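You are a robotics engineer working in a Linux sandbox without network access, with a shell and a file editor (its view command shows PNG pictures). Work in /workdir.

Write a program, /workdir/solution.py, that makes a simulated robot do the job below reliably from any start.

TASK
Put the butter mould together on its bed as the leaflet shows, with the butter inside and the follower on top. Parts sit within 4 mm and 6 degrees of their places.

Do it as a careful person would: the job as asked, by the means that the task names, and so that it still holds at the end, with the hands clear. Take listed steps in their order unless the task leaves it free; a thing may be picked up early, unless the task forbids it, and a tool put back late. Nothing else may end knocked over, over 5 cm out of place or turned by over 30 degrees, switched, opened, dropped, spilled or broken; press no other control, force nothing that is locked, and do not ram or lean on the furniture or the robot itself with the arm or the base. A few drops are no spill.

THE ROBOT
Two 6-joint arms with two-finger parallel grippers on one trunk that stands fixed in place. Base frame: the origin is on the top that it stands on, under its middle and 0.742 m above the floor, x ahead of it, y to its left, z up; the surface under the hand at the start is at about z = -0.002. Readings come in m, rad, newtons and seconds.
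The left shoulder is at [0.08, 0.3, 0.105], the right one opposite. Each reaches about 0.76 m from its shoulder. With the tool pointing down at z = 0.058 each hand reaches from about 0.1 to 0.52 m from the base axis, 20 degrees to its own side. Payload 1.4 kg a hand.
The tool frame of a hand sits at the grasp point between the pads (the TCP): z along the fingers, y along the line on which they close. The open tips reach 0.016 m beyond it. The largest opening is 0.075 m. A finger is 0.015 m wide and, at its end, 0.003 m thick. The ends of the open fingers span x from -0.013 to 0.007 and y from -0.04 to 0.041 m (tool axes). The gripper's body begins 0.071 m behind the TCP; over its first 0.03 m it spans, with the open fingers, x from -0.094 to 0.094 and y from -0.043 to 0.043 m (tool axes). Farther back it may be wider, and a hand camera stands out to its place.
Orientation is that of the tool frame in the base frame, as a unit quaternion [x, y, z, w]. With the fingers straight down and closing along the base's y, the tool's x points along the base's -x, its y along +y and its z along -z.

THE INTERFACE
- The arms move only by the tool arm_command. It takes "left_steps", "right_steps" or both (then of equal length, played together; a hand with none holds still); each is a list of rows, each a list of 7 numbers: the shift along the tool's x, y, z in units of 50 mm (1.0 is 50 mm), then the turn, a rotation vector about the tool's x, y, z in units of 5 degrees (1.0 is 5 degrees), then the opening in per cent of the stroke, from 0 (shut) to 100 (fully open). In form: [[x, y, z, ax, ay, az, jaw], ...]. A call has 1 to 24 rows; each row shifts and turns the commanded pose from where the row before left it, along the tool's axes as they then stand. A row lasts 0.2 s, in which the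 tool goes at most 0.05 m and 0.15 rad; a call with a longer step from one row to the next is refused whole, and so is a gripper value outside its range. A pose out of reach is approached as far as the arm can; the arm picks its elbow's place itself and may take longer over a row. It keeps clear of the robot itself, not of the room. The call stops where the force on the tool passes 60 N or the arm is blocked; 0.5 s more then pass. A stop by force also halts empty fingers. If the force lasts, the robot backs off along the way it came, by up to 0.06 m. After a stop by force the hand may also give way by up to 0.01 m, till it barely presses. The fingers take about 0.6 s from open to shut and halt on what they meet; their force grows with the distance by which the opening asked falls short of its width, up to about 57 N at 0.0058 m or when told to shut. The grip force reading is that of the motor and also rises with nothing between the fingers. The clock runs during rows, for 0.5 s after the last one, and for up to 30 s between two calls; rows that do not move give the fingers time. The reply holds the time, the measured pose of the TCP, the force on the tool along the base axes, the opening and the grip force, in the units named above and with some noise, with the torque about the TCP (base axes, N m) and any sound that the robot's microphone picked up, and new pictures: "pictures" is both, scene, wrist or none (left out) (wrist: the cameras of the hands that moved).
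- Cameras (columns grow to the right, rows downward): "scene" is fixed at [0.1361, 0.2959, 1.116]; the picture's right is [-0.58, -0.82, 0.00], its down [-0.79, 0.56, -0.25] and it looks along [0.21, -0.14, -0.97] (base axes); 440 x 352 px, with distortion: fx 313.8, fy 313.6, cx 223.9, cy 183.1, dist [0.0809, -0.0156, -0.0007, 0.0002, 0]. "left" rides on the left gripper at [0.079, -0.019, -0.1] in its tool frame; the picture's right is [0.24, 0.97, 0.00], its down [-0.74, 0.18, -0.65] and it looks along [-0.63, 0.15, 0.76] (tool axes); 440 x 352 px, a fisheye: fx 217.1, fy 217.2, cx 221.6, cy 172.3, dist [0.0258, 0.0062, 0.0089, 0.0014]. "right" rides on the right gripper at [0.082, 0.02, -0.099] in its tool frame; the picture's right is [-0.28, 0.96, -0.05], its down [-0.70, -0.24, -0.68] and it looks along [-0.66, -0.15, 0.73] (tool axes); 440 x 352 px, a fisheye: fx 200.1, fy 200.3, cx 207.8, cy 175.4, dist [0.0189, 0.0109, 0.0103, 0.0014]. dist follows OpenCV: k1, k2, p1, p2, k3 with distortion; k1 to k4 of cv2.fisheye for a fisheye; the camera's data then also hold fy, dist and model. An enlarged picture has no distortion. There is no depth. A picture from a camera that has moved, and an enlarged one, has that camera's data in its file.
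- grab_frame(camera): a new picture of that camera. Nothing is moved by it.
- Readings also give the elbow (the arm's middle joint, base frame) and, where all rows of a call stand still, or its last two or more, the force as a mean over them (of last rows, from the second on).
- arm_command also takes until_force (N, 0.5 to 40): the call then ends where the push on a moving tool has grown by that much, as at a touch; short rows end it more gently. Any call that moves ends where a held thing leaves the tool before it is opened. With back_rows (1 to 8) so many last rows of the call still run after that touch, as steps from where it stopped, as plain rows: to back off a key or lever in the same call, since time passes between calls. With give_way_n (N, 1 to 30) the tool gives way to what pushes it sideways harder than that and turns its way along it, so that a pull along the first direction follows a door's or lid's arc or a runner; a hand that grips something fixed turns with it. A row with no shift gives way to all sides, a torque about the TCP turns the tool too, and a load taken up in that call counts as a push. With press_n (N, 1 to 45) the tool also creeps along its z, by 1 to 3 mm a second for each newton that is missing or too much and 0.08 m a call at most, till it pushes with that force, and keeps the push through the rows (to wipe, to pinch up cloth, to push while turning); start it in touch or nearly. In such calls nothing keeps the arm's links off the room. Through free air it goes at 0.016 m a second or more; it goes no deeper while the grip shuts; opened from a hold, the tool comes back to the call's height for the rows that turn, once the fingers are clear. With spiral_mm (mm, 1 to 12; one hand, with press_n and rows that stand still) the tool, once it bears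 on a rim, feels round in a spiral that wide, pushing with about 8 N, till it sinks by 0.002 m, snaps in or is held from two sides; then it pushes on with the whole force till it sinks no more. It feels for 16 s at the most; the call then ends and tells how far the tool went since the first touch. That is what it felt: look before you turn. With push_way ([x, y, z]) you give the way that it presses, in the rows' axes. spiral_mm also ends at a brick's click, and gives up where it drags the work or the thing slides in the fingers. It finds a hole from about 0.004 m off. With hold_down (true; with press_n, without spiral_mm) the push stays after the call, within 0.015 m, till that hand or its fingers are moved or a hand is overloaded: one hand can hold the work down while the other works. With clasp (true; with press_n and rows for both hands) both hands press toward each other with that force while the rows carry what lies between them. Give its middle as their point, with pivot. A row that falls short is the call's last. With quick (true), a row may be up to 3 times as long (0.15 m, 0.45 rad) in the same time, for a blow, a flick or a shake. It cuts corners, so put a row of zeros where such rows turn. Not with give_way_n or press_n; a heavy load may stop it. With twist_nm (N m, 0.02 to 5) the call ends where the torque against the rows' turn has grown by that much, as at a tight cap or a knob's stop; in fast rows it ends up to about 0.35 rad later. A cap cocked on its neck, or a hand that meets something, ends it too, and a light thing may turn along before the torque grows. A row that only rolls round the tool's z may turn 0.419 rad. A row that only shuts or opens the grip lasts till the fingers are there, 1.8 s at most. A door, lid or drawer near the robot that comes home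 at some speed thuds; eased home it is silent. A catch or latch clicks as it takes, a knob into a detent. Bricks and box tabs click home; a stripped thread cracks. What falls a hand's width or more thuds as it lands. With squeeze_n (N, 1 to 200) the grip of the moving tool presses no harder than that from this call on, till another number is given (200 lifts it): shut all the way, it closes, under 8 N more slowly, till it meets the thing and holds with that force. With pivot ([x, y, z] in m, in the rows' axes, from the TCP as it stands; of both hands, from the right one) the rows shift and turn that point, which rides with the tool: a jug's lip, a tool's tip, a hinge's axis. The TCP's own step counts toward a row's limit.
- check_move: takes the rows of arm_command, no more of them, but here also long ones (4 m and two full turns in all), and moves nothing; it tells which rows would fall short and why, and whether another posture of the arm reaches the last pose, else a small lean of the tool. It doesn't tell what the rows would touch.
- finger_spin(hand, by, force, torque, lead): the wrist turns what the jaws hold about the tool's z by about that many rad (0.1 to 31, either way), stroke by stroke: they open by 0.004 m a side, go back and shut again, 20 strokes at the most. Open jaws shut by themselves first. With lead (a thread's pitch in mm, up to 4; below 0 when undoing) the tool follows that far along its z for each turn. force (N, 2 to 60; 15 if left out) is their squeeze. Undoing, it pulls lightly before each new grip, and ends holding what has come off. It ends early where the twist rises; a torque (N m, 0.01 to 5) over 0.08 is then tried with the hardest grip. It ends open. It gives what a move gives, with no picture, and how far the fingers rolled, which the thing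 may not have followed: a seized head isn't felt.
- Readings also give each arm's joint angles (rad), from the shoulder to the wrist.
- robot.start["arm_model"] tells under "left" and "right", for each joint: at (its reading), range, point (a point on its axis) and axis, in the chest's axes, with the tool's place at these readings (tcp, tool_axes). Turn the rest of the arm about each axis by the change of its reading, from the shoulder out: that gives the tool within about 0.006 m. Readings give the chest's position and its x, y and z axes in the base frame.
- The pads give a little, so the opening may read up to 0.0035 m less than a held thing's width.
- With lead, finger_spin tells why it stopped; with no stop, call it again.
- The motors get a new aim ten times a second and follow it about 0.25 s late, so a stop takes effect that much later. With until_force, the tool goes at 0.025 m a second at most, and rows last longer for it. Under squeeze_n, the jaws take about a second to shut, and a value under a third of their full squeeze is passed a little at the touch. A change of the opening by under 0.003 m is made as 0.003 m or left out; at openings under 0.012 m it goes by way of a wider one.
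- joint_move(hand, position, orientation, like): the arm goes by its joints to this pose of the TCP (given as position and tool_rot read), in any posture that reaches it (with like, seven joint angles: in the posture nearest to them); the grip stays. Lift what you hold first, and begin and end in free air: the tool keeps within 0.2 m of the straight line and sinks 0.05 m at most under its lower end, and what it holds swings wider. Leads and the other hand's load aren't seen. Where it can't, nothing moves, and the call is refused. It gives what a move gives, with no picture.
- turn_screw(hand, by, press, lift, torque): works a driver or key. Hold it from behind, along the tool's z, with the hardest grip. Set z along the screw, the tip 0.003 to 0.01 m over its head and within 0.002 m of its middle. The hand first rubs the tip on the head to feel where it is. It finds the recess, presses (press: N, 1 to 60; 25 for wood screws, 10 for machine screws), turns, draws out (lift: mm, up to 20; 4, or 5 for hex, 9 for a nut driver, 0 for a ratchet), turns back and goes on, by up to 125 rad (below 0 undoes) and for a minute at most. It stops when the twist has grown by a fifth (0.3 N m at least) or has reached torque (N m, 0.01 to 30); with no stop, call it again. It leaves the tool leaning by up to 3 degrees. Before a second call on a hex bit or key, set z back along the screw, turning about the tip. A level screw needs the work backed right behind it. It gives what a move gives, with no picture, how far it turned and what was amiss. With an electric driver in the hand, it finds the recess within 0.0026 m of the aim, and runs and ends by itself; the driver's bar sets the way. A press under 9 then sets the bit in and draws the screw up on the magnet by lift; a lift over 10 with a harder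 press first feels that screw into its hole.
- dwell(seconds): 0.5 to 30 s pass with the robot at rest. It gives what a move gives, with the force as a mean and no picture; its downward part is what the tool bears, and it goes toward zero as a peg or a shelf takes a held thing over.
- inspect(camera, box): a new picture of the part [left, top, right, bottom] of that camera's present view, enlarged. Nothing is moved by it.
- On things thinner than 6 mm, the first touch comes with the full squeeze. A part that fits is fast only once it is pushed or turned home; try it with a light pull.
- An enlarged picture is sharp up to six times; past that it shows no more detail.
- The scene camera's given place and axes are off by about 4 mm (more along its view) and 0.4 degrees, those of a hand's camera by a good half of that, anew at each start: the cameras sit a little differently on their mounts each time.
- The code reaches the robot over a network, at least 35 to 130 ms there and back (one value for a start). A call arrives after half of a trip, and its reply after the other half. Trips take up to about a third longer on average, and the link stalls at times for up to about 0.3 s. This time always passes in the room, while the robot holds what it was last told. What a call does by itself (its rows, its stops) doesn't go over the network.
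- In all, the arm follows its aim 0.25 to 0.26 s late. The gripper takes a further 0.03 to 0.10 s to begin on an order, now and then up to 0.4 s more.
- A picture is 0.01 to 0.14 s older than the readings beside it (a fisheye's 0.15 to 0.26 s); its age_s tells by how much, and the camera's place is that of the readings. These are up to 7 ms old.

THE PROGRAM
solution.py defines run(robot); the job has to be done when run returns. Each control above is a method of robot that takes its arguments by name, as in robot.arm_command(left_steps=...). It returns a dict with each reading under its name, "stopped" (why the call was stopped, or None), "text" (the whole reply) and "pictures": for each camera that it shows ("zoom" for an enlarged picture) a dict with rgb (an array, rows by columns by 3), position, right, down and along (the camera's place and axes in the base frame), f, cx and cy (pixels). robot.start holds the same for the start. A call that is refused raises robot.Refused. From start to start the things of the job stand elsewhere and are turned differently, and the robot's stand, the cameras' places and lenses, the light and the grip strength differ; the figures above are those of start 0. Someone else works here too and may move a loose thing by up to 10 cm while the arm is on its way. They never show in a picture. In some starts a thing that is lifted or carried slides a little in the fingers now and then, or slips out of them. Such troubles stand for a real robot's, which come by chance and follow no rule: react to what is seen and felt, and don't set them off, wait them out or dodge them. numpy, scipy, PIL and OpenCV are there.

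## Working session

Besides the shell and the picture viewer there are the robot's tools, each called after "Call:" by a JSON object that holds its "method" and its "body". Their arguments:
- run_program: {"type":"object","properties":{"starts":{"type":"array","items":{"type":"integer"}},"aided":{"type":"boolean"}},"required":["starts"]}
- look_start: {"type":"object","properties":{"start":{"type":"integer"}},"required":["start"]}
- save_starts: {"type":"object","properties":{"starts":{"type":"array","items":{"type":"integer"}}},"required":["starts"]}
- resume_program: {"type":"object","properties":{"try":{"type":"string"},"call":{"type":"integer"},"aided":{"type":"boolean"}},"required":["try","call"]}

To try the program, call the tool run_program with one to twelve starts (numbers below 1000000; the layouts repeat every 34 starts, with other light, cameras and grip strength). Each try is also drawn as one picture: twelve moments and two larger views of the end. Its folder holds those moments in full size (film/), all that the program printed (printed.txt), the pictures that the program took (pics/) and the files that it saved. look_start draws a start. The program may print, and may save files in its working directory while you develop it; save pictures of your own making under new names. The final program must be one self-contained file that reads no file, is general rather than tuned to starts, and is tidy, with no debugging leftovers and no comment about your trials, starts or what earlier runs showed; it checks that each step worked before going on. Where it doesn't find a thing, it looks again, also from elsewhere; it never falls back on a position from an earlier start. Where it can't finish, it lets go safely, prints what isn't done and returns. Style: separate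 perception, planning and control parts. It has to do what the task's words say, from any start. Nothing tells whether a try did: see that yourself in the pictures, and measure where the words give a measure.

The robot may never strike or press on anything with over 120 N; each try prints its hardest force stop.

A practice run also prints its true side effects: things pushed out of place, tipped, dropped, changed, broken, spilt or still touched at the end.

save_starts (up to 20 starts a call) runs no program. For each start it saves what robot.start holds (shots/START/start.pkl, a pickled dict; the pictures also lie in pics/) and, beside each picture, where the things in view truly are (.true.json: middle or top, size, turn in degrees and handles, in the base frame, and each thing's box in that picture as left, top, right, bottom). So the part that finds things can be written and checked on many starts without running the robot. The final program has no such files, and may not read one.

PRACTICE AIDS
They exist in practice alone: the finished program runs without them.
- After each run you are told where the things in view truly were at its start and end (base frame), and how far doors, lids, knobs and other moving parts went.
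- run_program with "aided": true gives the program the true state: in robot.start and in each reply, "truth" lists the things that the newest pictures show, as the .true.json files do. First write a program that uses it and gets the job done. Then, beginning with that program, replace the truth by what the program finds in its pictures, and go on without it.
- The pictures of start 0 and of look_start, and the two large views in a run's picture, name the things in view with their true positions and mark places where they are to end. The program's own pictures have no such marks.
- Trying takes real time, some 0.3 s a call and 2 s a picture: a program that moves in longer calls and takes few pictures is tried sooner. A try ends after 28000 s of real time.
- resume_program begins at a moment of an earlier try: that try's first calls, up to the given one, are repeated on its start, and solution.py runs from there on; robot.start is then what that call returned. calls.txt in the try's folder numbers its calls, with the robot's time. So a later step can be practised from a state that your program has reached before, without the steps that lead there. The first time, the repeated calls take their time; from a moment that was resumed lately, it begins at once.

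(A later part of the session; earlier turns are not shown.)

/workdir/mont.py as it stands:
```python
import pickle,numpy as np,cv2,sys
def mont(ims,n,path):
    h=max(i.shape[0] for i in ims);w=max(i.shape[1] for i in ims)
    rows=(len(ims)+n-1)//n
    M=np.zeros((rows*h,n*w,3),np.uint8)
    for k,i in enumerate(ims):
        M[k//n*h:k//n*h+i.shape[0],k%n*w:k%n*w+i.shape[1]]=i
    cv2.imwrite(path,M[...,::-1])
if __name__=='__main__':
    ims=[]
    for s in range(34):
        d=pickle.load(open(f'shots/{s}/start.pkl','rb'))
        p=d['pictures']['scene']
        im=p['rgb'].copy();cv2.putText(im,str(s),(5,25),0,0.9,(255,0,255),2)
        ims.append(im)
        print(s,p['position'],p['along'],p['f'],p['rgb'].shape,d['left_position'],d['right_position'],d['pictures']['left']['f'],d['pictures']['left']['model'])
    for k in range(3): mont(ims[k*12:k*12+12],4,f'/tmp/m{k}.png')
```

```bash
cd /workdir && cat src/d_vision.py src/e_search.py
```

```text
# ======================================================================================
# Perception
# ======================================================================================

class Picture:
    """One picture with its lens; frame is the camera's pose, robot lists the solids that may be in its way."""

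    def __init__(self, data, frame, robot=()):
        self.rgb, self.frame, self.robot = np.ascontiguousarray(data["rgb"]), frame, list(robot)
        self.table = np.zeros(3)
        self.focal = np.array([data["f"], data.get("fy", data["f"])])
        self.middle = np.array([data["cx"], data["cy"]]) - 0.5
        self.fisheye = data.get("model") == "fisheye"
        self.dist = np.array(data.get("dist", np.zeros(4)), float)[:4 if self.fisheye else 2]
        self.size = np.array(self.rgb.shape[1::-1])
        self.smooth = cv2.GaussianBlur(self.rgb.astype(np.float32), (0, 0), 0.7)
        self.valid = np.zeros(self.rgb.shape[:2], bool)
        self.valid[2:-2, 2:-2] = True
        if self.fisheye:
            rows, columns = np.indices(self.valid.shape)
            self.valid &= np.hypot(columns - self.middle[0], rows - self.middle[1]) < 1.02 * self.focal[0]

    @staticmethod
    def placed(data):
        """The camera pose that comes with a picture."""
        axes = np.stack([data["right"], data["down"], data["along"]], 1)
        return pose(Rotation.from_matrix(axes).as_matrix(), data["position"])

    def reduced(self, times):
        rgb = cv2.resize(self.rgb, None, fx=1 / times, fy=1 / times, interpolation=cv2.INTER_AREA)
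        (f, fy), (cx, cy) = self.focal / times, (self.middle + 0.5) / times
        lens = dict(f=f, fy=fy, cx=cx, cy=cy, dist=self.dist, model="fisheye" if self.fisheye else None)
        return Picture(dict(lens, rgb=rgb), self.frame, self.robot)

    def bent(self, r):
        return r * (1 + sum(k * r ** (2 * i + 2) for i, k in enumerate(self.dist)))

    def project(self, points):
        p = apply(inverse(self.frame.world), points)
        aside = np.maximum(np.hypot(p[..., 0], p[..., 1]), 1e-9)
        if self.fisheye:
            r = np.minimum(np.arctan2(aside, p[..., 2]), 1.8)
        else:
            r = np.minimum(aside / np.maximum(p[..., 2], 1e-6), 1.3 if self.dist.any() else 20)
        return self.middle + self.focal * p[..., :2] * (self.bent(r) / aside)[..., None]

    def rays(self, pixels):
        flat = (np.asarray(pixels, float) - self.middle) / self.focal
        r = seen = np.maximum(norm(flat), 1e-9)
        for _ in range(5):
            r = r * seen / self.bent(r)
        angle = r if self.fisheye else np.arctan(r)
        local = np.concatenate([flat * (np.sin(angle) / seen)[..., None], np.cos(angle)[..., None]], -1)
        return local @ self.frame.world[:3, :3].T

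    @property
    def eye(self):
        return self.frame.world[:3, 3]

    def on_level(self, pixels, height):
        """Where the pixels' rays meet a level plane; far away if they do not."""
        rays = self.rays(pixels)
        return self.eye + rays * ((height - self.eye[2]) / np.minimum(rays[..., 2], -1e-3))[..., None]

    def shows(self, pixels):
        at = np.clip(np.rint(pixels), 0, self.size - 1).astype(int)
        return self.valid[at[..., 1], at[..., 0]]


def sample(image, pixels):
    """Interpolates an image at an array of pixel positions."""
    flat = np.asarray(pixels, np.float32).reshape(-1, 2)
    grid = np.concatenate([flat, np.zeros((512 - len(flat) % 512, 2), np.float32)]).reshape(-1, 512, 2)
    values = cv2.remap(image, grid, None, cv2.INTER_LINEAR, borderMode=cv2.BORDER_REPLICATE)
    return values.reshape((-1,) + image.shape[2:])[:len(flat)].reshape(np.shape(pixels)[:-1] + image.shape[2:])


def cast(bodies, eye, rays):
    """For each ray, one over the length to its first hit, the material and the index of the body (or -1)."""
    near, material, which = np.zeros(len(rays)), np.full(len(rays), TABLE), np.full(len(rays), -1)
    for i, body in enumerate(bodies):
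        back = inverse(body.world)
        hit, stuff = body.shape.cast(apply(back, eye), rays @ back[:3, :3].T)
        first = hit > near
        near[first], material[first], which[first] = hit[first], stuff[first], i
    return near, material, which


class Outline:
    """The edges of some bodies that a picture should show, and the edges found beside them."""

    PEAKS = 6

    def __init__(self, picture, bodies, others, gap=3.0):
        self.picture, self.bodies = picture, bodies
        eye, found = picture.eye, []
        for i, body in enumerate(bodies):
            world = body.world
            points, tangents = body.shape.edges(apply(inverse(world), eye))
            found.append(np.column_stack([apply(world, points), tangents @ world[:3, :3].T, np.full(len(points), i)]))
        rows = np.concatenate(found)
        pixels = picture.project(rows[:, :3])
        keep = picture.shows(pixels) & (norm(np.cross(unit(rows[:, :3] - eye), rows[:, 3:6])) > 0.15)
        rows, pixels = rows[keep], pixels[keep]
        everything = list(bodies) + [body for body in others if body not in bodies] + picture.robot
        rays = rows[:, :3] - eye
        keep = np.flatnonzero(cast(everything, eye, rays)[0] < 1 + 0.6 * MM / norm(rays))
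        keep = keep[np.unique(np.rint(pixels[keep] / gap) @ (1, 4096), return_index=True)[1]]
        rows, pixels = rows[keep], pixels[keep]
        along = unit(picture.project(rows[:, :3] + 0.1 * MM * rows[:, 3:6]) - pixels)
        normals = along[:, ::-1] * (1, -1)
        beside = np.concatenate([pixels + step * normals for step in (-1.5, 1.5)])
        sides = cast(everything, eye, picture.rays(beside))[1].reshape(2, -1)
        fingers = np.array([body.kind == "finger" for body in bodies])[rows[:, 6].astype(int)]
        keep = (sides == ROBOT).sum(0) == fingers
        self.points, self.owner = rows[keep, :3], rows[keep, 6].astype(int)
        self.pixels, self.normals, self.along, self.sides = pixels[keep], normals[keep], along[keep], sides[:, keep]

    def slopes(self, frames):
        """How far each edge point moves across its edge, in pixels, for a twist of each frame."""
        steps = self.picture.project(self.points[:, None] + 0.01 * MM * np.eye(3)) - self.pixels[:, None]
        pull = (steps * self.normals[:, None]).sum(2) / (0.01 * MM)
        columns = []
        for frame in frames:
            world = frame.world
            sign = np.array([frame in body.lineage() for body in self.bodies], float)[self.owner]
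            sign = (sign - (frame in self.picture.frame.lineage()))[:, None]
            columns += [sign * (pull @ world[:3, :3]), sign * (np.cross(self.points - world[:3, 3], pull) @ world[:3, :3])]
        return np.concatenate(columns, 1)

    def search(self, reach):
        """The offsets and merits of the best edges within reach pixels across each edge point."""
        steps = np.arange(-reach - 3, reach + 4)
        track = self.pixels[:, None] + steps[:, None] * self.normals[:, None]
        strips = [sample(self.picture.smooth, track + k * self.along[:, None]) for k in (-1.5, 0, 1.5)]
        mean = sum(strips) / 3
        shiny = ((self.sides == BRASS).sum(0) == 1)[:, None, None]      # only warmth tells where brass ends
        level = np.where(shiny, mean, ndimage.uniform_filter1d(mean, 9, axis=1)) + 10
        rise, heed = np.gradient(mean, axis=1), np.where(shiny, (0, 1, 0), 1).astype(np.float32)
        across = (rise / level) @ TINT_AXES.T * heed
        slant = norm(((strips[2] - strips[0]) / 3 / level) @ TINT_AXES.T * heed)
        strength = norm(across)
        sharp = np.where(shiny[..., 0], strength, norm(rise @ TINT_AXES.T))
        merit = np.clip(strength - 0.006, 0, None) / (strength + 0.025)
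        merit *= np.clip(1.3 - 1.5 * slant / (strength + 0.005), 0, 1) * self.picture.shows(track)
        change = TINTS[self.sides[1]] - TINTS[self.sides[0]]
        agree = (unit(across) * unit(change)[:, None]).sum(2)
        merit *= np.where(norm(change)[:, None] > 0.1, np.clip(0.6 + 0.7 * agree, 0.12, 1), 0.7)
        before, here, after = sharp[:, 2:-4], sharp[:, 3:-3], sharp[:, 4:-2]
        merit = merit[:, 3:-3] * ((here > before) & (here >= after))
        offset = steps[3:-3] + np.clip((after - before) / np.maximum(4 * here - 2 * (before + after), 1e-6), -1, 1)
        best = np.argsort(-merit, 1)[:, :min(self.PEAKS, reach)]
        return np.take_along_axis(offset, best, 1), np.take_along_axis(merit, best, 1)


def spread(shifts, turns):
    """The covariance of a pose from its standard deviations in mm and degrees."""
    return np.diag(np.concatenate([np.broadcast_to(shifts, 3) * MM, np.broadcast_to(turns, 3) * DEG]) ** 2)


class Fit:
    """Moves free frames until the bodies' edges lie on the edges in the pictures.

    free maps each frame to the covariance of its present pose. The unknowns are counted in
    standard deviations, so that this prior knowledge weighs in as a plain sum of squares.
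    """

    WEIGHT = 0.35

    def __init__(self, pictures, bodies, others, free):
        self.pictures, self.bodies, self.others = pictures, list(bodies), others
        self.frames = list(free)
        self.first = [frame.local for frame in self.frames]
        self.basis = np.zeros((6 * len(free), 6 * len(free)))
        for i, covariance in enumerate(free.values()):
            values, vectors = np.linalg.eigh(covariance)
            self.basis[6 * i:6 * i + 6, 6 * i:6 * i + 6] = vectors * np.sqrt(np.maximum(values, 0))
        self.basis = self.basis[:, np.abs(self.basis).max(0) > 1e-9]
        self.state = np.zeros(self.basis.shape[1])
        self.stiffness = np.eye(len(self.state))

    def gather(self, gap, reach=None):
        self.outlines = [Outline(picture, self.bodies, self.others, gap) for picture in self.pictures]
        self.slopes = np.concatenate([outline.slopes(self.frames) for outline in self.outlines]) @ self.basis
        if reach is None:
            reach = int(np.clip(2.5 * np.percentile(norm(self.slopes), 85), 5, 45)) if len(self.slopes) else 5
        offsets, merits = zip(*[outline.search(reach) for outline in self.outlines])
        self.offsets, self.merits = np.concatenate(offsets).astype(np.float32), np.concatenate(merits).astype(np.float32)
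        self.owner = np.concatenate([outline.owner for outline in self.outlines])
        self.gathered = self.state
        return reach

    def pulls(self, states, blur):
        misses = self.offsets.T[:, None] - ((states - self.gathered) @ self.slopes.T).astype(np.float32)
        return misses, self.merits.T[:, None] * np.exp(misses ** 2 * np.float32(-0.5 / blur ** 2))

    def scores(self, states, blur):
        return self.pulls(states, blur)[1].max(0).sum(1) - 0.5 * (states ** 2).sum(1)

    def descend(self, states, blur, rounds):
        size = len(self.state)
        squares = (self.slopes[:, :, None] * self.slopes[:, None]).reshape(-1, size * size)
        for _ in range(rounds):
            misses, weights = self.pulls(states, blur)
            weight = weights.max(0) * self.WEIGHT / min(blur, 2.0) ** 2
            miss = (weights ** 2 * misses).sum(0) / ((weights ** 2).sum(0) + 1e-12)
            stiffness = (weight @ squares).reshape(-1, size, size) + np.eye(size)
            states = states + np.linalg.solve(stiffness, ((weight * miss) @ self.slopes - states)[..., None])[..., 0]
        self.stiffness = stiffness[0]
        return states

    def adopt(self, state):
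        self.state = state
        for frame, first, twist in zip(self.frames, self.first, (self.basis @ state).reshape(-1, 6)):
            frame.local = nudged(first, twist)

    def resume(self):
        """Goes on from where other fits have moved the frames to."""
        twists = np.concatenate([twist_between(first, frame.local) for first, frame in zip(self.first, self.frames)])
        self.adopt(np.linalg.lstsq(self.basis, twists, rcond=None)[0])
        return self

    def undo(self):
        self.adopt(0 * self.state)

    def search(self, tries=400):
        """Looks through all poses that the prior allows."""
        blur = max(self.gather(6.0) / 6, 1.5)
        states = np.random.default_rng(0).normal(size=(tries, len(self.state))) * np.linspace(0.2, 1.2, tries)[:, None]
        states = np.vstack([self.state, states[np.argsort(-self.scores(states, blur))[:24]]])
        while blur > 1.1:
            states = self.descend(states, blur, 3)
            blur *= 0.65
        self.adopt(states[np.argmax(self.scores(states, 1.3))])
        return self

    def refine(self, blurs=(2.0, 1.0)):
        for blur in blurs:
            self.gather(3.0, 5)
            self.adopt(self.descend(self.descend(self.state[None], blur, 4), 0.8 * blur, 4)[0])
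        return self

    def support(self, *bodies):
        """How well the edges of these bodies, or of all, were found (0 to 1), and how many points tell so."""
        merit = self.pulls(self.state[None], 1.0)[1].max(0)[0]
        if bodies:
            merit = merit[np.isin(self.owner, [self.bodies.index(body) for body in bodies])]
        return merit.sum() / max(len(merit), 1), len(merit)

    def covariance(self, frame):
        rows = self.basis[6 * self.frames.index(frame):][:6]
        return rows @ np.linalg.inv(self.stiffness) @ rows.T


def likeness(tints, material):
    """From 1 for a tint, counted from the table's, that suits the material, to -1 for one that does not."""
    suits, table = (-0.5 * (((tints - TINTS[i]) / TINT_SPREADS[i]) ** 2).sum(-1) for i in (material, TABLE))
    return np.tanh(0.6 * (suits - np.maximum(table + 2.5, -4.5))).astype(np.float32)


class TopView:
    """A picture laid flat on the table's plane, in which things are sought by colour and silhouette."""

    STEP = 1.25 * MM

    def __init__(self, picture, level, low, high):
        self.picture, self.level, self.low, self.eye = picture, level, np.array(low, float), picture.eye
        cells = np.ceil((np.array(high) - low) / (4 * self.STEP)).astype(int)
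        grid = np.stack(np.meshgrid(*(low[i] + (np.arange(cells[i]) + 0.5) * 4 * self.STEP for i in (0, 1)), level), -1)[:, :, 0]
        pixels = picture.project(grid)
        shown = picture.shows(pixels)
        shown[shown] = cast(picture.robot, self.eye, grid[shown] - self.eye)[0] < 1
        self.shown = np.kron(shown, np.ones((4, 4), bool))
        self.tints = tint(sample(picture.smooth, cv2.resize(pixels, None, fx=4, fy=4)))
        picture.table = self.commonest(self.tints[2::4, 2::4][shown])
        self.tints -= picture.table

    @staticmethod
    def commonest(tints):
        middle = np.median(tints, 0) if len(tints) else np.zeros(3)
        for _ in range(12):
            weights = np.exp(-0.5 * (((tints - middle) / (0.3, 0.1, 0.06)) ** 2).sum(1))
            middle = (weights @ tints + 1e-9 * middle) / (weights.sum() + 1e-9)
        return middle

    def paint(self, canvas, body, value, low, step):
        for hull in body.shape.hulls:
            rays = apply(body.world, hull) - self.eye
            drop = self.level - self.eye[2]
            flat = self.eye[:2] + rays[:, :2] * (drop / np.minimum(rays[:, 2:], 0.1 * drop))
            cv2.fillConvexPoly(canvas, cv2.convexHull(np.int32(((flat - low) / step - 0.5) * 8)), value, shift=3)

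    def guesses(self, bodies, rests, known, count):
        """The likeliest poses of bodies[0], on which the other bodies ride, as (score, pose)."""
        first, shape = bodies[0], bodies[0].shape
        coarse = int(np.clip(np.sort(np.ptp(shape.corners, axis=0))[1] / (17 * self.STEP), 1, 8))
        step, corner = coarse * self.STEP, self.low - (coarse - 1) * self.STEP / 2
        free = self.shown[::coarse, ::coarse].astype(np.uint8)
        for body in known:
            self.paint(free, body, 0, corner, step)
        free = cv2.erode(free, np.ones((3, 3), np.uint8), iterations=2 // coarse)
        maps = {material: likeness(self.tints[::coarse, ::coarse], material) * free
                for material in {body.shape.materials[0] for body in bodies}}
        blobs = cv2.morphologyEx(np.uint8(np.max(list(maps.values()), 0) > 0), cv2.MORPH_OPEN, np.ones((3, 3), np.uint8))
        reach = int(shape.radius / step) + 2
        density = cv2.blur(blobs.astype(np.float32), (reach, reach)) * blobs
        saved, found = first.local, []
        for _ in range(25):
            _, most, _, seed = cv2.minMaxLoc(density)
            if most < 0.1:
                break
            cv2.circle(density, seed, int(1.5 * reach), 0, -1)
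            spot = np.append(corner + (np.array(seed) + 0.5) * step, self.level)
            for rest in rests:
                found += self.match(bodies, rest, spot, seed, maps, reach, step)
        first.local = saved
        return sorted(found, key=lambda guess: -guess[0])[:count]

    def match(self, bodies, rest, spot, seed, maps, reach, step):
        """Slides the silhouette, in many headings, round a seed; gives the best two."""
        bodies[0].local = shift(*spot) @ rest
        top = max(apply(body.world, body.shape.corners)[:, 2].max() for body in bodies) - self.level
        smear = (spot - self.eye)[:2] * top / max(self.eye[2] - self.level - top, 0.3 * top) / 2
        smear = np.rint(np.clip(smear / step, -2 * reach, 2 * reach))
        size, slack = 2 * (reach + np.abs(smear).astype(int)) + 11, int(1.8 * reach)
        start = np.array(seed) + smear - size // 2 - slack
        windows = {material: cv2.warpAffine(values, np.column_stack([np.eye(2), -start]), tuple(size + 2 * slack))
                   for material, values in maps.items()}
        found = []
        for angle in np.arange(0, 360, 12) * DEG:
            bodies[0].local = shift(*spot) @ turn(z=angle) @ rest
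            canvas = np.zeros(size[::-1], np.uint8)
            for body in bodies:
                self.paint(canvas, body, int(body.shape.materials[0]), spot[:2] + (smear - size / 2) * step, step)
            rim = (cv2.dilate(canvas, np.ones((7, 7), np.uint8)) > 0) & (canvas == 0)
            scores = sum(cv2.matchTemplate(window, np.float32(0.65 * (canvas == material) / max((canvas > 0).sum(), 1)
                                                              - 0.35 * rim / max(rim.sum(), 1) / len(windows)), cv2.TM_CCORR)
                         for material, window in windows.items())
            _, score, _, at = cv2.minMaxLoc(scores)
            found.append((score, shift(*((np.array(at) - slack) * step)) @ bodies[0].local))
        best = max(range(len(found)), key=lambda i: found[i][0])
        other = max((found[(best + k) % len(found)] for k in range(4, len(found) - 3)), key=lambda guess: guess[0])
        return [found[best], other]


def colour_match(picture, body, others):
    """How well the body's colour fills its silhouette and no more (-1 to 1), and the share of it that shows."""
    pixels = picture.project(apply(body.world, body.shape.corners))
    size = np.ptp(pixels, axis=0)
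    step = max(np.sqrt(size.prod()) / 50, 1.0)
    grid = np.stack(np.meshgrid(*(pixels[:, i].min() + np.arange(-4, size[i] / step + 5) * step for i in (0, 1))), -1)
    rays = picture.rays(grid.reshape(-1, 2))
    own, (near, _, which) = cast([body], picture.eye, rays)[0], cast(others + picture.robot, picture.eye, rays)
    inside, shown = (own > 0).reshape(grid.shape[:2]), picture.shows(grid)
    seen = (own > near).reshape(inside.shape) & shown
    rim = ndimage.binary_dilation(inside, iterations=4) & ~ndimage.binary_dilation(inside) & shown
    rim &= (which < 0).reshape(inside.shape)
    tints = tint(sample(picture.smooth, grid)) - picture.table
    like = likeness(tints, body.shape.materials[0])
    if body.kind == "butter":
        heights = (picture.eye[2] + rays[:, 2] / np.maximum(own, 0.01)).reshape(inside.shape)
        top = ndimage.binary_erosion(seen & (heights > body.centre[2] + 0.018), iterations=3)
        if top.sum() > 30: debug("top", tints[top].std(0), tints[top].mean(0))
        like -= top.sum() > 30 and tints[top, 0].std() > 0.06
    score = 0.6 * like[seen].sum() / (seen.sum() + 1) - 0.4 * like[rim].sum() / (rim.sum() + 1)
    return score, seen.sum() / (inside.sum() + 1)


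class Calibration:
    """Learns where one hand truly is when its motors give a certain reading.

    The error, a twist of the tool, is linear in unknown joint offsets, sags and a misplaced foot.
    What these leave over is taken to be alike in like postures: a Gaussian process.
    """

    MASSES = np.array([1.2, 0.6, 0.4, 0.6])     # kg at elbow, wrist pitch, wrist yaw and palm
    JITTER = spread(0.3, 0.1)

    def __init__(self, kin):
        self.kin, self.seen, self.rows, self.values = kin, [], [], np.zeros(0)
        self.gram = np.zeros((0, 0))

    def features(self, read, load):
        q = self.kin.solve(read)
        jacobian, points = self.kin.jacobian(q), self.kin.chain(q + 1e-4 * np.eye(7, 6))
        heights = np.column_stack([points[0][:, 1:, 2], (points[1] @ (-0.044, 0, -0.09, 1))[:, 2]]) @ self.MASSES
        weight, payload = (heights[:6] - heights[6]) / 1e-4, load * read[2, :3] @ jacobian[:3]
        soft = np.array([0, 1, 1.5, 4, 4, 4]) * 2 * DEG
        linear = np.column_stack([jacobian * 2 * DEG, jacobian * soft * weight, jacobian * soft * payload,
                                  carry(inverse(read) @ shift(*self.kin.foot)) @ np.sqrt(spread(6, 0.6)),
                                  np.append((read[:3, 3] - self.kin.foot) @ read[:3, :3], (0, 0, 0)) * 0.008,
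                                  np.sqrt(spread(1.5, 0.4))])
        return q, linear, np.column_stack([jacobian * 0.15 * DEG, np.sqrt(spread(0.5, 0.1))])

    @staticmethod
    def kernel(a, b):
        return a[1] @ b[1].T + np.exp(-norm(a[0] - b[0]) / 0.8) * a[2] @ b[2].T

    def links(self, features):
        return np.concatenate([np.zeros((0, 6))] + [rows @ self.kernel(old, features) for rows, old in zip(self.rows, self.seen)])

    def error(self, read, load):
        """The expected twist from the reading to the true pose, and its covariance."""
        features = self.features(read, load)
        links = self.links(features)
        gain = self.inverse @ links if len(links) else links
        return gain.T @ self.values, self.kernel(features, features) + self.JITTER - links.T @ gain

    def learn(self, read, load, true, doubt):
        """Takes in a pose, with its covariance, that a fit has made of the expected one."""
        mean, prior = self.error(read, load)
        root = np.linalg.inv(np.linalg.cholesky(prior))
        left, axes = np.linalg.eigh(root @ doubt @ root.T)
        left, axes = np.maximum(left[left < 0.9], 1e-5), axes.T[left < 0.9] @ root
        weights = np.sqrt(1 / left - 1)
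        rows, features = weights[:, None] * axes, self.features(read, load)
        values = rows @ mean + rows @ (twist_between(read, true) - mean) / (1 - left)
        links = self.links(features) @ rows.T
        own = rows @ (self.kernel(features, features) + self.JITTER) @ rows.T + np.eye(len(rows))
        self.gram = np.block([[self.gram, links], [links.T, own]])
        self.inverse, self.values = np.linalg.inv(self.gram), np.append(self.values, values)
        self.seen.append(features)
        self.rows.append(rows)
```

```bash
cd /workdir && cat src/f_scene.py dev/lib.py dev/det.py dev/basic.py dev/e3.py
```

```text
class Stance(Frame):
    """The true tool pose of an arm at one reading, with the camera and the solids that ride on it."""

    def __init__(self, limb, read, opening):
        super().__init__()
        self.limb, self.read, self.opening, self.load = limb, read, opening, limb.load
        self.expect()
        figure = limb.figure
        self.camera = Frame(figure.mount, self)
        links = inverse(self.local) @ figure.link_poses(figure.kin.solve(self.local))
        self.solids = [Body("robot", shape, shift(y=sign * opening / 2), self) for sign, shape in figure.gloves.items()]
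        self.solids += [Body("robot", shape, where, self) for shape, where in zip([figure.PALM, *figure.LINKS], [None, *links])]
        self.bracket = [Body("robot", figure.CAMERA, None, self.camera), Body("robot", figure.stalk, None, self)]

    def expect(self):
        error, self.doubt = self.limb.calibration.error(self.read, self.load)
        self.local = nudged(self.read, error)


class Limb:
    """What is known of one arm."""

    def __init__(self, hand, start):
        self.hand, self.held, self.load = hand, None, 0.0
        self.figure = Figure(hand, inverse(self.reading(start)) @ Picture.placed(start["pictures"][hand]))
        self.kin, self.calibration = self.figure.kin, Calibration(self.figure.kin)
        self.update(start)

    def reading(self, reply):
        return pose(Rotation.from_quat(reply[self.hand + "_tool_rot"]).as_matrix(), reply[self.hand + "_position"])

    def update(self, reply):
        self.stance = Stance(self, self.reading(reply), reply[self.hand + "_grip_width"])
        if self.held:
            self.held.parent = self.stance

    @property
    def tool(self):
        return self.stance.local

    def reading_for(self, tool):
        """What the motors will read when the tool is truly at this pose."""
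        read = tool
        for _ in range(3):
            read = tool @ inverse(nudged(np.eye(4), self.calibration.error(read, self.load)[0]))
        return read


class Cameras:
    """Takes pictures and gives each its place."""

    def __init__(self, robot, limbs):
        self.robot, self.limbs, self.stand = robot, limbs, robot_stand()
        self.fixed = Frame(Picture.placed(robot.start["pictures"]["scene"]))
        self.fixed.doubt = spread((3, 3, 6), 0.35)
        self.lenses = {name: Picture(data, None) for name, data in robot.start["pictures"].items()}

    def frame(self, name):
        return self.fixed if name == "scene" else self.limbs[name].stance.camera

    def solids(self, name):
        return self.stand + [solid for limb in self.limbs.values()
                             for solid in limb.stance.solids + limb.stance.bracket * (limb.hand != name)]

    def lens(self, name):
        """A picture that serves to tell where things would show."""
        self.lenses[name].frame = self.frame(name)
        return self.lenses[name]

    def whole(self, name):
        return Picture(self.robot.grab_frame(camera=name)["pictures"][name], self.frame(name), self.solids(name))

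    def part(self, name, low, high):
        size = self.lenses[name].size
        box = [int(v) for v in (*np.clip(low, 0, size - 30), *np.clip(high, 30, size))]
        return Picture(self.robot.inspect(camera=name, box=box)["pictures"]["zoom"], self.frame(name), self.solids(name))

    def close_up(self, name, points):
        pixels = self.lens(name).project(points)
        middle, half = (pixels.min(0) + pixels.max(0)) / 2, np.clip(np.ptp(pixels, axis=0) / 2 + 8, 32, 110)
        return self.part(name, middle - half, middle + half)

    def mosaic(self, name, points, zoom=3):
        """The whole view, enlarged, and pieced together from sharp parts where it shows the points."""
        data = self.robot.grab_frame(camera=name)["pictures"][name]
        lens, rgb = self.lens(name), cv2.resize(data["rgb"], None, fx=zoom, fy=zoom, interpolation=cv2.INTER_CUBIC)
        pixels = lens.project(points)
        pixels = np.vstack([pixels[lens.shows(pixels)], lens.middle])
        low, high = np.maximum(pixels.min(0) - 8, 0), np.minimum(pixels.max(0) + 8, lens.size)
        counts = np.ceil((high - low) * zoom / lens.size).astype(int)
        for cell in np.ndindex(*counts):
            a, b = (np.rint(low + (high - low) * (np.array(cell) + k) / counts).astype(int) for k in (0, 1))
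            if ((pixels >= a) & (pixels < b)).all(1).sum() < 4:
                continue
            tile = self.part(name, a - 3, b + 3)
            grid = np.stack(np.meshgrid(np.arange(a[0], b[0]), np.arange(a[1], b[1])), -1)
            source = cv2.resize(tile.project(lens.eye + lens.rays(grid)), None, fx=zoom, fy=zoom)
            blurred, sharp = rgb[a[1] * zoom:b[1] * zoom, a[0] * zoom:b[0] * zoom], sample(tile.rgb, source)
            good = tile.shows(source) & np.kron(lens.shows(grid), np.ones((zoom, zoom), bool))
            if good.any():
                blurred[good] = np.clip(sharp[good] * (blurred[good].mean(0) / (sharp[good].mean(0) + 0.01)), 0, 255)
        larger = {key: data[key] * zoom for key in ("f", "fy", "cx", "cy") if key in data}
        return Picture(dict(data, rgb=rgb, **larger), self.frame(name), self.solids(name))

    def measure_mount(self, name):
        """Finds a hand camera's true place from where it sees its own fingers."""
        stance, figure = self.limbs[name].stance, self.limbs[name].figure
        fingers = [Body("finger", shape, shift(y=sign * stance.opening / 2), stance) for sign, shape in figure.fingers.items()]
        picture = self.close_up(name, np.concatenate([apply(finger.world, finger.shape.corners) for finger in fingers]))
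        picture.robot = []
        fit = Fit([picture], fingers, [], {stance.camera: spread((1.5, 1.5, 3), 0.12)}).search().refine()
        if fit.support()[0] < 0.35:
            fit.undo()
        figure.mount = stance.camera.local


def level_doubt(body, shifts, turns):
    """The covariance of a body's pose from deviations of its middle along and about the world's axes."""
    into = carry(inverse(body.world) @ shift(*body.centre))
    return into @ spread(shifts, turns) @ into.T


def area(centre, radius, level):
    """A grid of points on and above a round patch of the table."""
    steps = np.linspace(-radius, radius, 27)
    return np.array([(centre[0] + x, centre[1] + y, level + z)
                     for x in steps for y in steps for z in (0, 0.06) if np.hypot(x, y) <= radius])


class Scene:
    """Where everything is. The world frame is the base frame, pinned to the bolted-down bed."""

    WORK_MIDDLE, WORK_RADIUS = np.array([0.33, 0.0]), 0.62
    LOOSE = ("butter", "follower", "block", "bar", "bar", "pin", "pin")

    def __init__(self, cameras):
        self.cameras, self.level = cameras, -0.004
        self.kit, self.bed, self.holder, self.bodies = Kit(1.0), None, None, []

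    def of_kind(self, kind):
        return [body for body in self.bodies if body.kind == kind]

    def top_view(self, picture, centre=WORK_MIDDLE, radius=WORK_RADIUS):
        return TopView(picture, self.level, np.maximum(centre[:2] - radius, (-0.12, -1)), centre[:2] + radius)

    def sight_bed(self, picture):
        """The pose, as seen in one picture, of a bed of standard size."""
        bed, best = self.kit.body("bed"), (0.3, None, None)
        for _, guess in self.top_view(picture).guesses([bed], self.kit.rests("bed"), [], 4):
            for degrees in (0, 180):
                bed.local = guess @ self.kit.at(degrees=degrees)
                sight = np.append(apply(inverse(bed.local), picture.eye), (0, 0, 0)) * 0.045
                fit = Fit([picture], [bed], [], {bed: spread(6, (2, 2, 4)) + np.outer(sight, sight)})
                support, count = fit.search(1000).search().refine().support()
                if count > 150 and support > best[0]:
                    best = support, bed.local, fit.covariance(bed)
        return best

    def find_bed(self, pictures):
        """Finds the bed's place and the kit's size, and by the bed the cameras' true places."""
        sights = [(picture, *self.sight_bed(picture)) for picture in pictures]
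        sights = sorted([sight for sight in sights if sight[2] is not None], key=lambda sight: -sight[1])
        if not sights:
            return False
        first = sights[0][2]
        sights = [sight for sight in sights if norm(twist_between(first, sight[2]) * (5, 5, 0, 5, 5, 5)) < 1]

        def placed(values):
            return shift(*values[:2], values[2] + 22 * MM * values[4]) @ turn(z=values[3])

        def scaled(picture, seen, scale):
            return pose(seen[:3, :3], picture.eye + scale * (seen[:3, 3] - picture.eye))

        def misfit(values):
            out = [(values[2] - self.level) / 0.005, (values[4] - 1) / 0.05]
            for picture, _, seen, doubt in sights:
                mover = picture.frame.lineage()[-1]
                into = carry(inverse(seen) @ mover.world)
                root = np.linalg.cholesky(into @ mover.doubt @ into.T + 4 * doubt)
                out += list(np.linalg.solve(root, twist_between(placed(values), scaled(picture, seen, values[4]))))
            return out

        values = optimize.least_squares(misfit, [*first[:2, 3], self.level, heading(first), 1.0], loss="soft_l1", f_scale=2).x
        self.level, self.kit = values[2], Kit(values[4])
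        self.bed = self.kit.body("bed", placed(values))
        self.bodies.append(self.bed)
        for picture, _, seen, _ in sights:
            self.register(picture, self.bed.local @ inverse(scaled(picture, seen, values[4])) @ picture.frame.lineage()[-1].local)
        return True

    def register(self, picture, guess=None):
        """Corrects a camera's place by the things whose places are known."""
        mover = picture.frame.lineage()[-1]
        if isinstance(mover, Stance):
            mover.expect()
        fit = Fit([picture], self.marks(), self.bodies, {mover: mover.doubt})
        if guess is None:
            fit.search(1500).search()
        else:
            mover.local = guess
        support, count = fit.resume().refine().support()
        if support < 0.25 or count < 60:
            fit.undo()
            return False
        self.trust(fit, mover)
        return True

    def marks(self):
        return [body for body in self.bodies if body.kind != "leaflet" and not isinstance(body.parent, Stance)]

    @staticmethod
    def trust(fit, mover):
        mover.doubt = fit.covariance(mover)
        if isinstance(mover, Stance):
            mover.limb.calibration.learn(mover.read, mover.load, mover.local, mover.doubt)

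    def find_holder(self, pictures):
        holder = self.kit.body("holder")
        boards = [self.kit.body(kind, where, holder) for kind, where in self.kit.in_holder()]
        if self.seek([holder] + boards, [self.top_view(picture, self.bed.centre, 0.55) for picture in pictures]):
            self.holder = holder
            for board in boards:
                board.attach(None)
                board.doubt = spread((2, 1.5, 1), (1, 0.5, 1))

    def find_leaflet(self, pictures):
        best, views = (40, None), [self.top_view(picture, self.bed.centre, 0.95) for picture in pictures]
        trial = Body("leaflet", leaflet_shape(1.0))
        guesses = [guess for view in views for guess in view.guesses([trial], [np.eye(4)], self.bodies, 3)]
        small = [picture.reduced(4) for picture in pictures]
        for (_, guess), scale in itertools.product(sorted(guesses, key=lambda g: -g[0])[:6], (0.94, 1.0, 1.06)):
            leaflet = Body("leaflet", leaflet_shape(scale), guess)
            fit = Fit(small, [leaflet], self.bodies, {leaflet: level_doubt(leaflet, (40, 40, 2), (1, 0, 8))})
            support, count = fit.search(1000).search().refine().support()
            debug("leaf", _, support, count, leaflet.centre, np.array([colour_match(p, leaflet, self.bodies) for p in pictures]).ravel())
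            if (support - 0.2) * count > best[0] and max(np.prod(colour_match(p, leaflet, self.bodies)) for p in pictures) > 0.2:
                best = (support - 0.2) * count, leaflet
        self.bodies += [best[1]] if best[1] else []

    def evidence(self, picture, group, doubt):
        """Fits a group to one picture and tells how much speaks for it there, or against it if below zero."""
        support, count = Fit([picture], group, self.bodies, {group[0]: doubt}).search().refine().support()
        colour, share = colour_match(picture, group[0], self.bodies + group[1:])
        debug("ev", support, count, colour, share)
        return (support + colour - 0.8 - 2 * max(0.27 - support, 0)) * min(count / 60, 1) * share

    def seek(self, group, views, rests=None):
        """Finds group[0], on which the others ride, anywhere in the views, and adds them to the scene."""
        body, best, tried = group[0], (0.1, None, None), []
        tilt = dict(butter=4, follower=4, pin=8).get(body.kind, 1)
        guesses = [(*guess, view.picture) for view in views
                   for guess in view.guesses(group, rests or self.kit.rests(body.kind), self.bodies, 8)]
        for score, guess, picture in sorted(guesses, key=lambda g: -g[0])[:20]:
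            body.local = guess
            doubt = level_doubt(body, (5, 5, tilt / 2), (tilt, tilt, 7))
            worth = self.evidence(picture, group, doubt) if score > 0.3 else -1
            where = body.local
            if worth < 0 or any(norm(twist_between(old, where) * (20, 20, 20, 1, 1, 1)) < 0.1 for old in tried):
                continue
            tried.append(where)
            for other in [view.picture for view in views if view.picture is not picture]:
                worth += max(self.evidence(other, group, doubt), -0.3)
                body.local = where
            debug("seek", body.kind, score, worth, body.centre)
            if worth > best[0]:
                best = worth, where, doubt
        if best[1] is None:
            return False
        debug("found", body.kind, best[0])
        body.local, body.doubt = best[1], best[2] / 2
        self.bodies += group
        return True

    def missing(self):
        found = [body.kind for body in self.bodies]
        wanted = ("bed", "holder", "leaflet") + self.LOOSE
        return [kind for i, kind in enumerate(wanted) if wanted[:i + 1].count(kind) > found.count(kind)]

    def survey(self, pictures):
        """Looks in the pictures for all that has not been found yet."""
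        if not self.bed and not self.find_bed(pictures):
            return
        placed = [picture for picture in pictures if self.register(picture)]
        if not self.holder:
            self.find_holder(placed)
        placed = [picture for picture in pictures if picture in placed or self.register(picture)]
        if "leaflet" in self.missing():
            self.find_leaflet(placed)
        views = [self.top_view(picture, self.bed.centre, 0.55) for picture in placed]
        for kind in self.missing():
            if kind in self.LOOSE:
                self.seek([self.kit.body(kind)], views, self.kit.rests(kind)[:1] if kind == "bar" else None)
import sys,glob,pickle,json,time,os
sys.path.insert(0,'/workdir')
for f in sorted(glob.glob('/workdir/src/*.py')): exec(compile(open(f).read(),f,'exec'))
from mont import mont
np.set_printoptions(precision=2,suppress=True,linewidth=200)
def draw(pic,bodies,others=(),k=2,gain=1.3,text=None):
    o=Outline(pic,bodies,others,2.0)
    im=cv2.resize(np.clip(pic.rgb*gain,0,255).astype(np.uint8),None,fx=k,fy=k,interpolation=cv2.INTER_CUBIC)
    cols=[(0,255,0),(0,255,255),(255,0,255),(255,255,255),(80,140,255),(255,0,0)]
    for p,i in zip(o.pixels,o.owner):
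        x,y=np.rint((p+0.5)*k-0.5).astype(int); im[y,x]=cols[i%6]
        if k>1: im[y,x+1]=cols[i%6]
    if text: cv2.putText(im,text,(4,16),0,0.5,(255,255,0),1)
    return im
VERB=[]
def debug(tag,*a):
    if tag in VERB: print(tag,*[np.round(x,3) if isinstance(x,(float,np.floating,np.ndarray)) else x for x in a])
exec(open('/workdir/dev/lib.py').read())
class Fake: pass
def load(s):
    log,st,fing=pickle.load(open(f'/workdir/runs/010_start{s}/log.pkl','rb'));V=[]
    r=Fake();r.start=st;limbs={h:Limb(h,st) for h in HANDS};cams=Cameras(r,limbs)
    for f in fing:
        limbs[f['cam']].stance=Stance(limbs[f['cam']],f['read'],.075);r.inspect=lambda **k:{'pictures':{'zoom':f['pic']}};cams.measure_mount(f['cam'])
    for l in log:
        for h in HANDS: limbs[h].stance=Stance(limbs[h],l['reads'][h],.075)
        V.append(Picture(dict(l['pic'],rgb=cv2.imdecode(l['pic']['rgb'],1)),cams.frame(l['cam']),cams.solids(l['cam'])))
    truth={}
    for T in [st.get('truth')]+[l['pic']['truth'] for l in log]:
        for t in T or []: truth[t['name'],tuple(t['centre'])]=t
    return Scene(cams),V,list(truth.values())
NAMES={'long mould side':'side','short mould end':'end','tie bar':'bar','brass pin':'pin','butter pat':'butter','knobbed follower':'follower','pin holder':'block','board holder':'holder','butter mould leaflet':'leaflet'}
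if __name__=='__main__':
  ims=[];VERB+=os.environ.get('V','').split()
  for s in map(int,sys.argv[2:]):
    S,V,truth=load(s);t=time.time();S.survey(V[:3]);m=S.missing()
    if m: S.survey(V)
    print(s,'%.0fs'%(time.time()-t),m,S.missing(),'scale %.3f'%S.kit.scale,[round(t['size'][0]/.21,3) for t in truth if t['name']=='long mould side'][:1],'lev %.1f'%(S.level/MM),end=' ')
    for t in truth:
        B=S.of_kind(NAMES.get(t['name']))
        if B and B[0].kind not in('side','end'): print(B[0].kind[:3],'%.0f'%min(norm(b.centre-t['centre'])/MM for b in B),end=' ')
    print();p=V[int(sys.argv[1])]
    ims.append(cv2.resize(draw(p,S.bodies,[],1),None,fx=.7,fy=.7,interpolation=cv2.INTER_AREA))
  mont(ims,2,'/tmp/a.png')
import pickle, time
class Arm0:
    def __init__(s,robot,hand):
        s.robot=robot;s.hand=hand;s.kin=Kinematics(hand);s.note(robot.start);s.jaw=100
    def note(s,r):
        s.r=r;s.read=pose(Rotation.from_quat(r[s.hand+'_tool_rot']).as_matrix(),r[s.hand+'_position'])
    def follow(s,poses,**k):
        rows=[];a=s.read
        for p in poses:
            t=twist_between(a,p);a=p
            rows.append([*(t[:3]/0.05),*(t[3:]/(5*DEG)),s.jaw])
        for i in range(0,len(rows),24):
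            r=s.robot.arm_command(**{s.hand+'_steps':[[float(x) for x in w] for w in rows[i:i+24]]},**k);s.note(r)
            if r['stopped']: print('STOP',r['stopped']);break
        return r
    def line(s,T,v=0.03,w=0.12,rest=1,**k):
        t=twist_between(s.read,T);n=int(max(norm(t[:3])/v,norm(t[3:])/w))+1
        return s.follow([blend(s.read,T,(i+1)/n) for i in range(n)]+[T]*rest,**k)
    def joints(s,q,rest=1):
        q0=s.kin.solve(s.read);P=s.kin.forward(np.linspace(q0,q,41));t=twist_between(P[:-1],P[1:])
        n=int(40*max(norm(t[:,:3]).max()/0.04,norm(t[:,3:]).max()/0.13))+1
        P=list(s.kin.forward(np.linspace(q0,q,n+1))[1:])
        return s.follow(P+[P[-1]]*rest)
def looking(p,az,tilt,roll=0):
    return shift(*p)@turn(z=az)@turn(y=np.pi-tilt)@turn(z=roll)
def scene_box(pic,p,half):
    d=np.array(p)-pic['position'];x,y,z=d@pic['right'],d@pic['down'],d@pic['along']
    r2=(x*x+y*y)/z/z;k=1+pic['dist'][0]*r2
    u,v=pic['cx']+pic['f']*x/z*k,pic['cy']+pic['f']*y/z*k;h=half*pic['f']/z
    return [int(max(0,u-h)),int(max(0,v-h*.8)),int(min(440,u+h)),int(min(352,v+h*.8))]
def wrist_box(arm,pic0,read0,p,half):
    M=inverse(read0)@pose(np.stack([pic0['right'],pic0['down'],pic0['along']],1),pic0['position'])
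    c=apply(inverse(arm.read@M),p);th=np.arctan2(norm(c[:2]),c[2]);uv=pic0['f']*th*unit(c[:2])+[pic0['cx'],pic0['cy']]
    h=half/norm(c)*pic0['f']
    return [int(max(0,uv[0]-h)),int(max(0,uv[1]-h)),int(min(440,uv[0]+h)),int(min(352,uv[1]+h))]
def sharpened(robot, name, frame, zoom=3):
    r = robot.grab_frame(camera=name);data=r["pictures"][name];data["truth"]=r.get("truth")
    whole = Picture(data, frame or Frame(Picture.placed(data)))
    rgb = cv2.resize(whole.rgb, None, fx=zoom, fy=zoom, interpolation=cv2.INTER_CUBIC)
    big = dict(data, rgb=rgb, **{key: data[key] * zoom for key in ("f", "fy", "cx", "cy") if key in data})
    area = np.array(list(itertools.product(np.arange(-0.05, 0.76, 0.04), np.arange(-0.6, 0.65, 0.04), (0, 0.06))))
    pixels = whole.project(area)
    pixels = pixels[whole.shows(pixels)]
    low, high = np.maximum(pixels.min(0) - 5, 0), np.minimum(pixels.max(0) + 5, whole.size)
    counts = np.ceil((high - low) / (whole.size / zoom)).astype(int)
    n=0
    for cell in np.ndindex(*counts):
        a, b = (np.rint(low + (high - low) * (np.array(cell) + k) / counts).astype(int) for k in (0, 1))
        if ((pixels >= a) & (pixels < b)).all(1).sum() < 4:
            continue
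        box = [*np.maximum(a - 3, 0), *np.minimum(b + 3, whole.size)]
        tile = Picture(robot.inspect(camera=name, box=[int(v) for v in box])["pictures"]["zoom"], whole.frame)
        grid = np.stack(np.meshgrid(*(np.arange(a[i], b[i]) for i in (0, 1))), -1)
        source = cv2.resize(tile.project(whole.eye + whole.rays(grid)), None, fx=zoom, fy=zoom)
        part, fine, ok = rgb[a[1] * zoom:b[1] * zoom, a[0] * zoom:b[0] * zoom], sample(tile.rgb, source), tile.shows(source)
        if ok.any():
            part[ok] = np.clip(fine[ok] * (part[ok].mean(0) / fine[ok].mean(0)), 0, 255)
    return big
def run(robot):
    L=Arm0(robot,'left');R=Arm0(robot,'right');log=[]
    def shot(*cams):
        for c in cams:
            t=time.time();d=sharpened(robot,c,None);d['rgb']=cv2.imencode('.png',d['rgb'])[1]
            log.append(dict(cam=c,pic=d,reads={a.hand:a.read for a in (L,R)}))
    R.joints([.2,-0.1,1.3,1.45,0,0],rest=0);R.joints([0.45,-0.2,1.25,1.4,-0.55,1.5],rest=2)
    L.joints([0.5,-0.1,1.3,1.45,0,0],rest=0);L.joints([1.2,-0.25,1.6,1.4,0.6,-1.85],rest=2)
    shot('scene','right','left')
    L.joints([-0.35,-0.1,1.4,1.4,0.7,-1.15],rest=2);shot('left')
    fing=[dict(cam=a.hand,read=a.read,width=a.r[a.hand+'_grip_width'],pic=robot.inspect(camera=a.hand,box=[110,90,330,270])['pictures']['zoom']) for a in (L,R)]
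    pickle.dump((log,robot.start,fing),open('log.pkl','wb'))
```

```bash
cd /workdir && export OMP_NUM_THREADS=1 OPENBLAS_NUM_THREADS=1 && time python dev/det.py 0 104 121 112 131; ls runs/ | head -30; cat mont.py
```

```text
104 30s ['leaflet'] [] scale 1.069 [1.071] lev -3.0 bar 3 pin 4 bar 5 pin 6 but 6 fol 6 hol 4 blo 5 lea 21 
121 25s [] [] scale 0.925 [0.924] lev -4.7 bar 5 pin 6 bar 5 pin 5 but 9 fol 6 hol 7 blo 5 lea 38 
112 23s [] [] scale 1.066 [1.071] lev -4.0 bar 8 pin 6 bar 7 pin 5 but 9 fol 10 blo 6 hol 8 
131 30s ['leaflet'] [] scale 0.927 [0.929] lev -4.3 bar 9 pin 8 bar 9 pin 9 but 9 fol 8 hol 9 blo 9 lea 19 
003_start20
004_start20
005_start20
007_start20
007_start54
008_start20
009_start0
009_start8
010_start104
010_start107
010_start110
010_start112
010_start115
010_start121
010_start126
010_start129
010_start131
010_start132
010_start133
010_start134
import pickle,numpy as np,cv2,sys
def mont(ims,n,path):
    h=max(i.shape[0] for i in ims);w=max(i.shape[1] for i in ims)
    rows=(len(ims)+n-1)//n
    M=np.zeros((rows*h,n*w,3),np.uint8)
    for k,i in enumerate(ims):
        M[k//n*h:k//n*h+i.shape[0],k%n*w:k%n*w+i.shape[1]]=i
    cv2.imwrite(path,M[...,::-1])
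if __name__=='__main__':
    ims=[]
    for s in range(34):
        d=pickle.load(open(f'shots/{s}/start.pkl','rb'))
        p=d['pictures']['scene']
        im=p['rgb'].copy();cv2.putText(im,str(s),(5,25),0,0.9,(255,0,255),2)
        ims.append(im)
        print(s,p['position'],p['along'],p['f'],p['rgb'].shape,d['left_position'],d['right_position'],d['pictures']['left']['f'],d['pictures']['left']['model'])
    for k in range(3): mont(ims[k*12:k*12+12],4,f'/tmp/m{k}.png')
real	1m49.475s
user	1m48.811s
sys	0m0.608s
```

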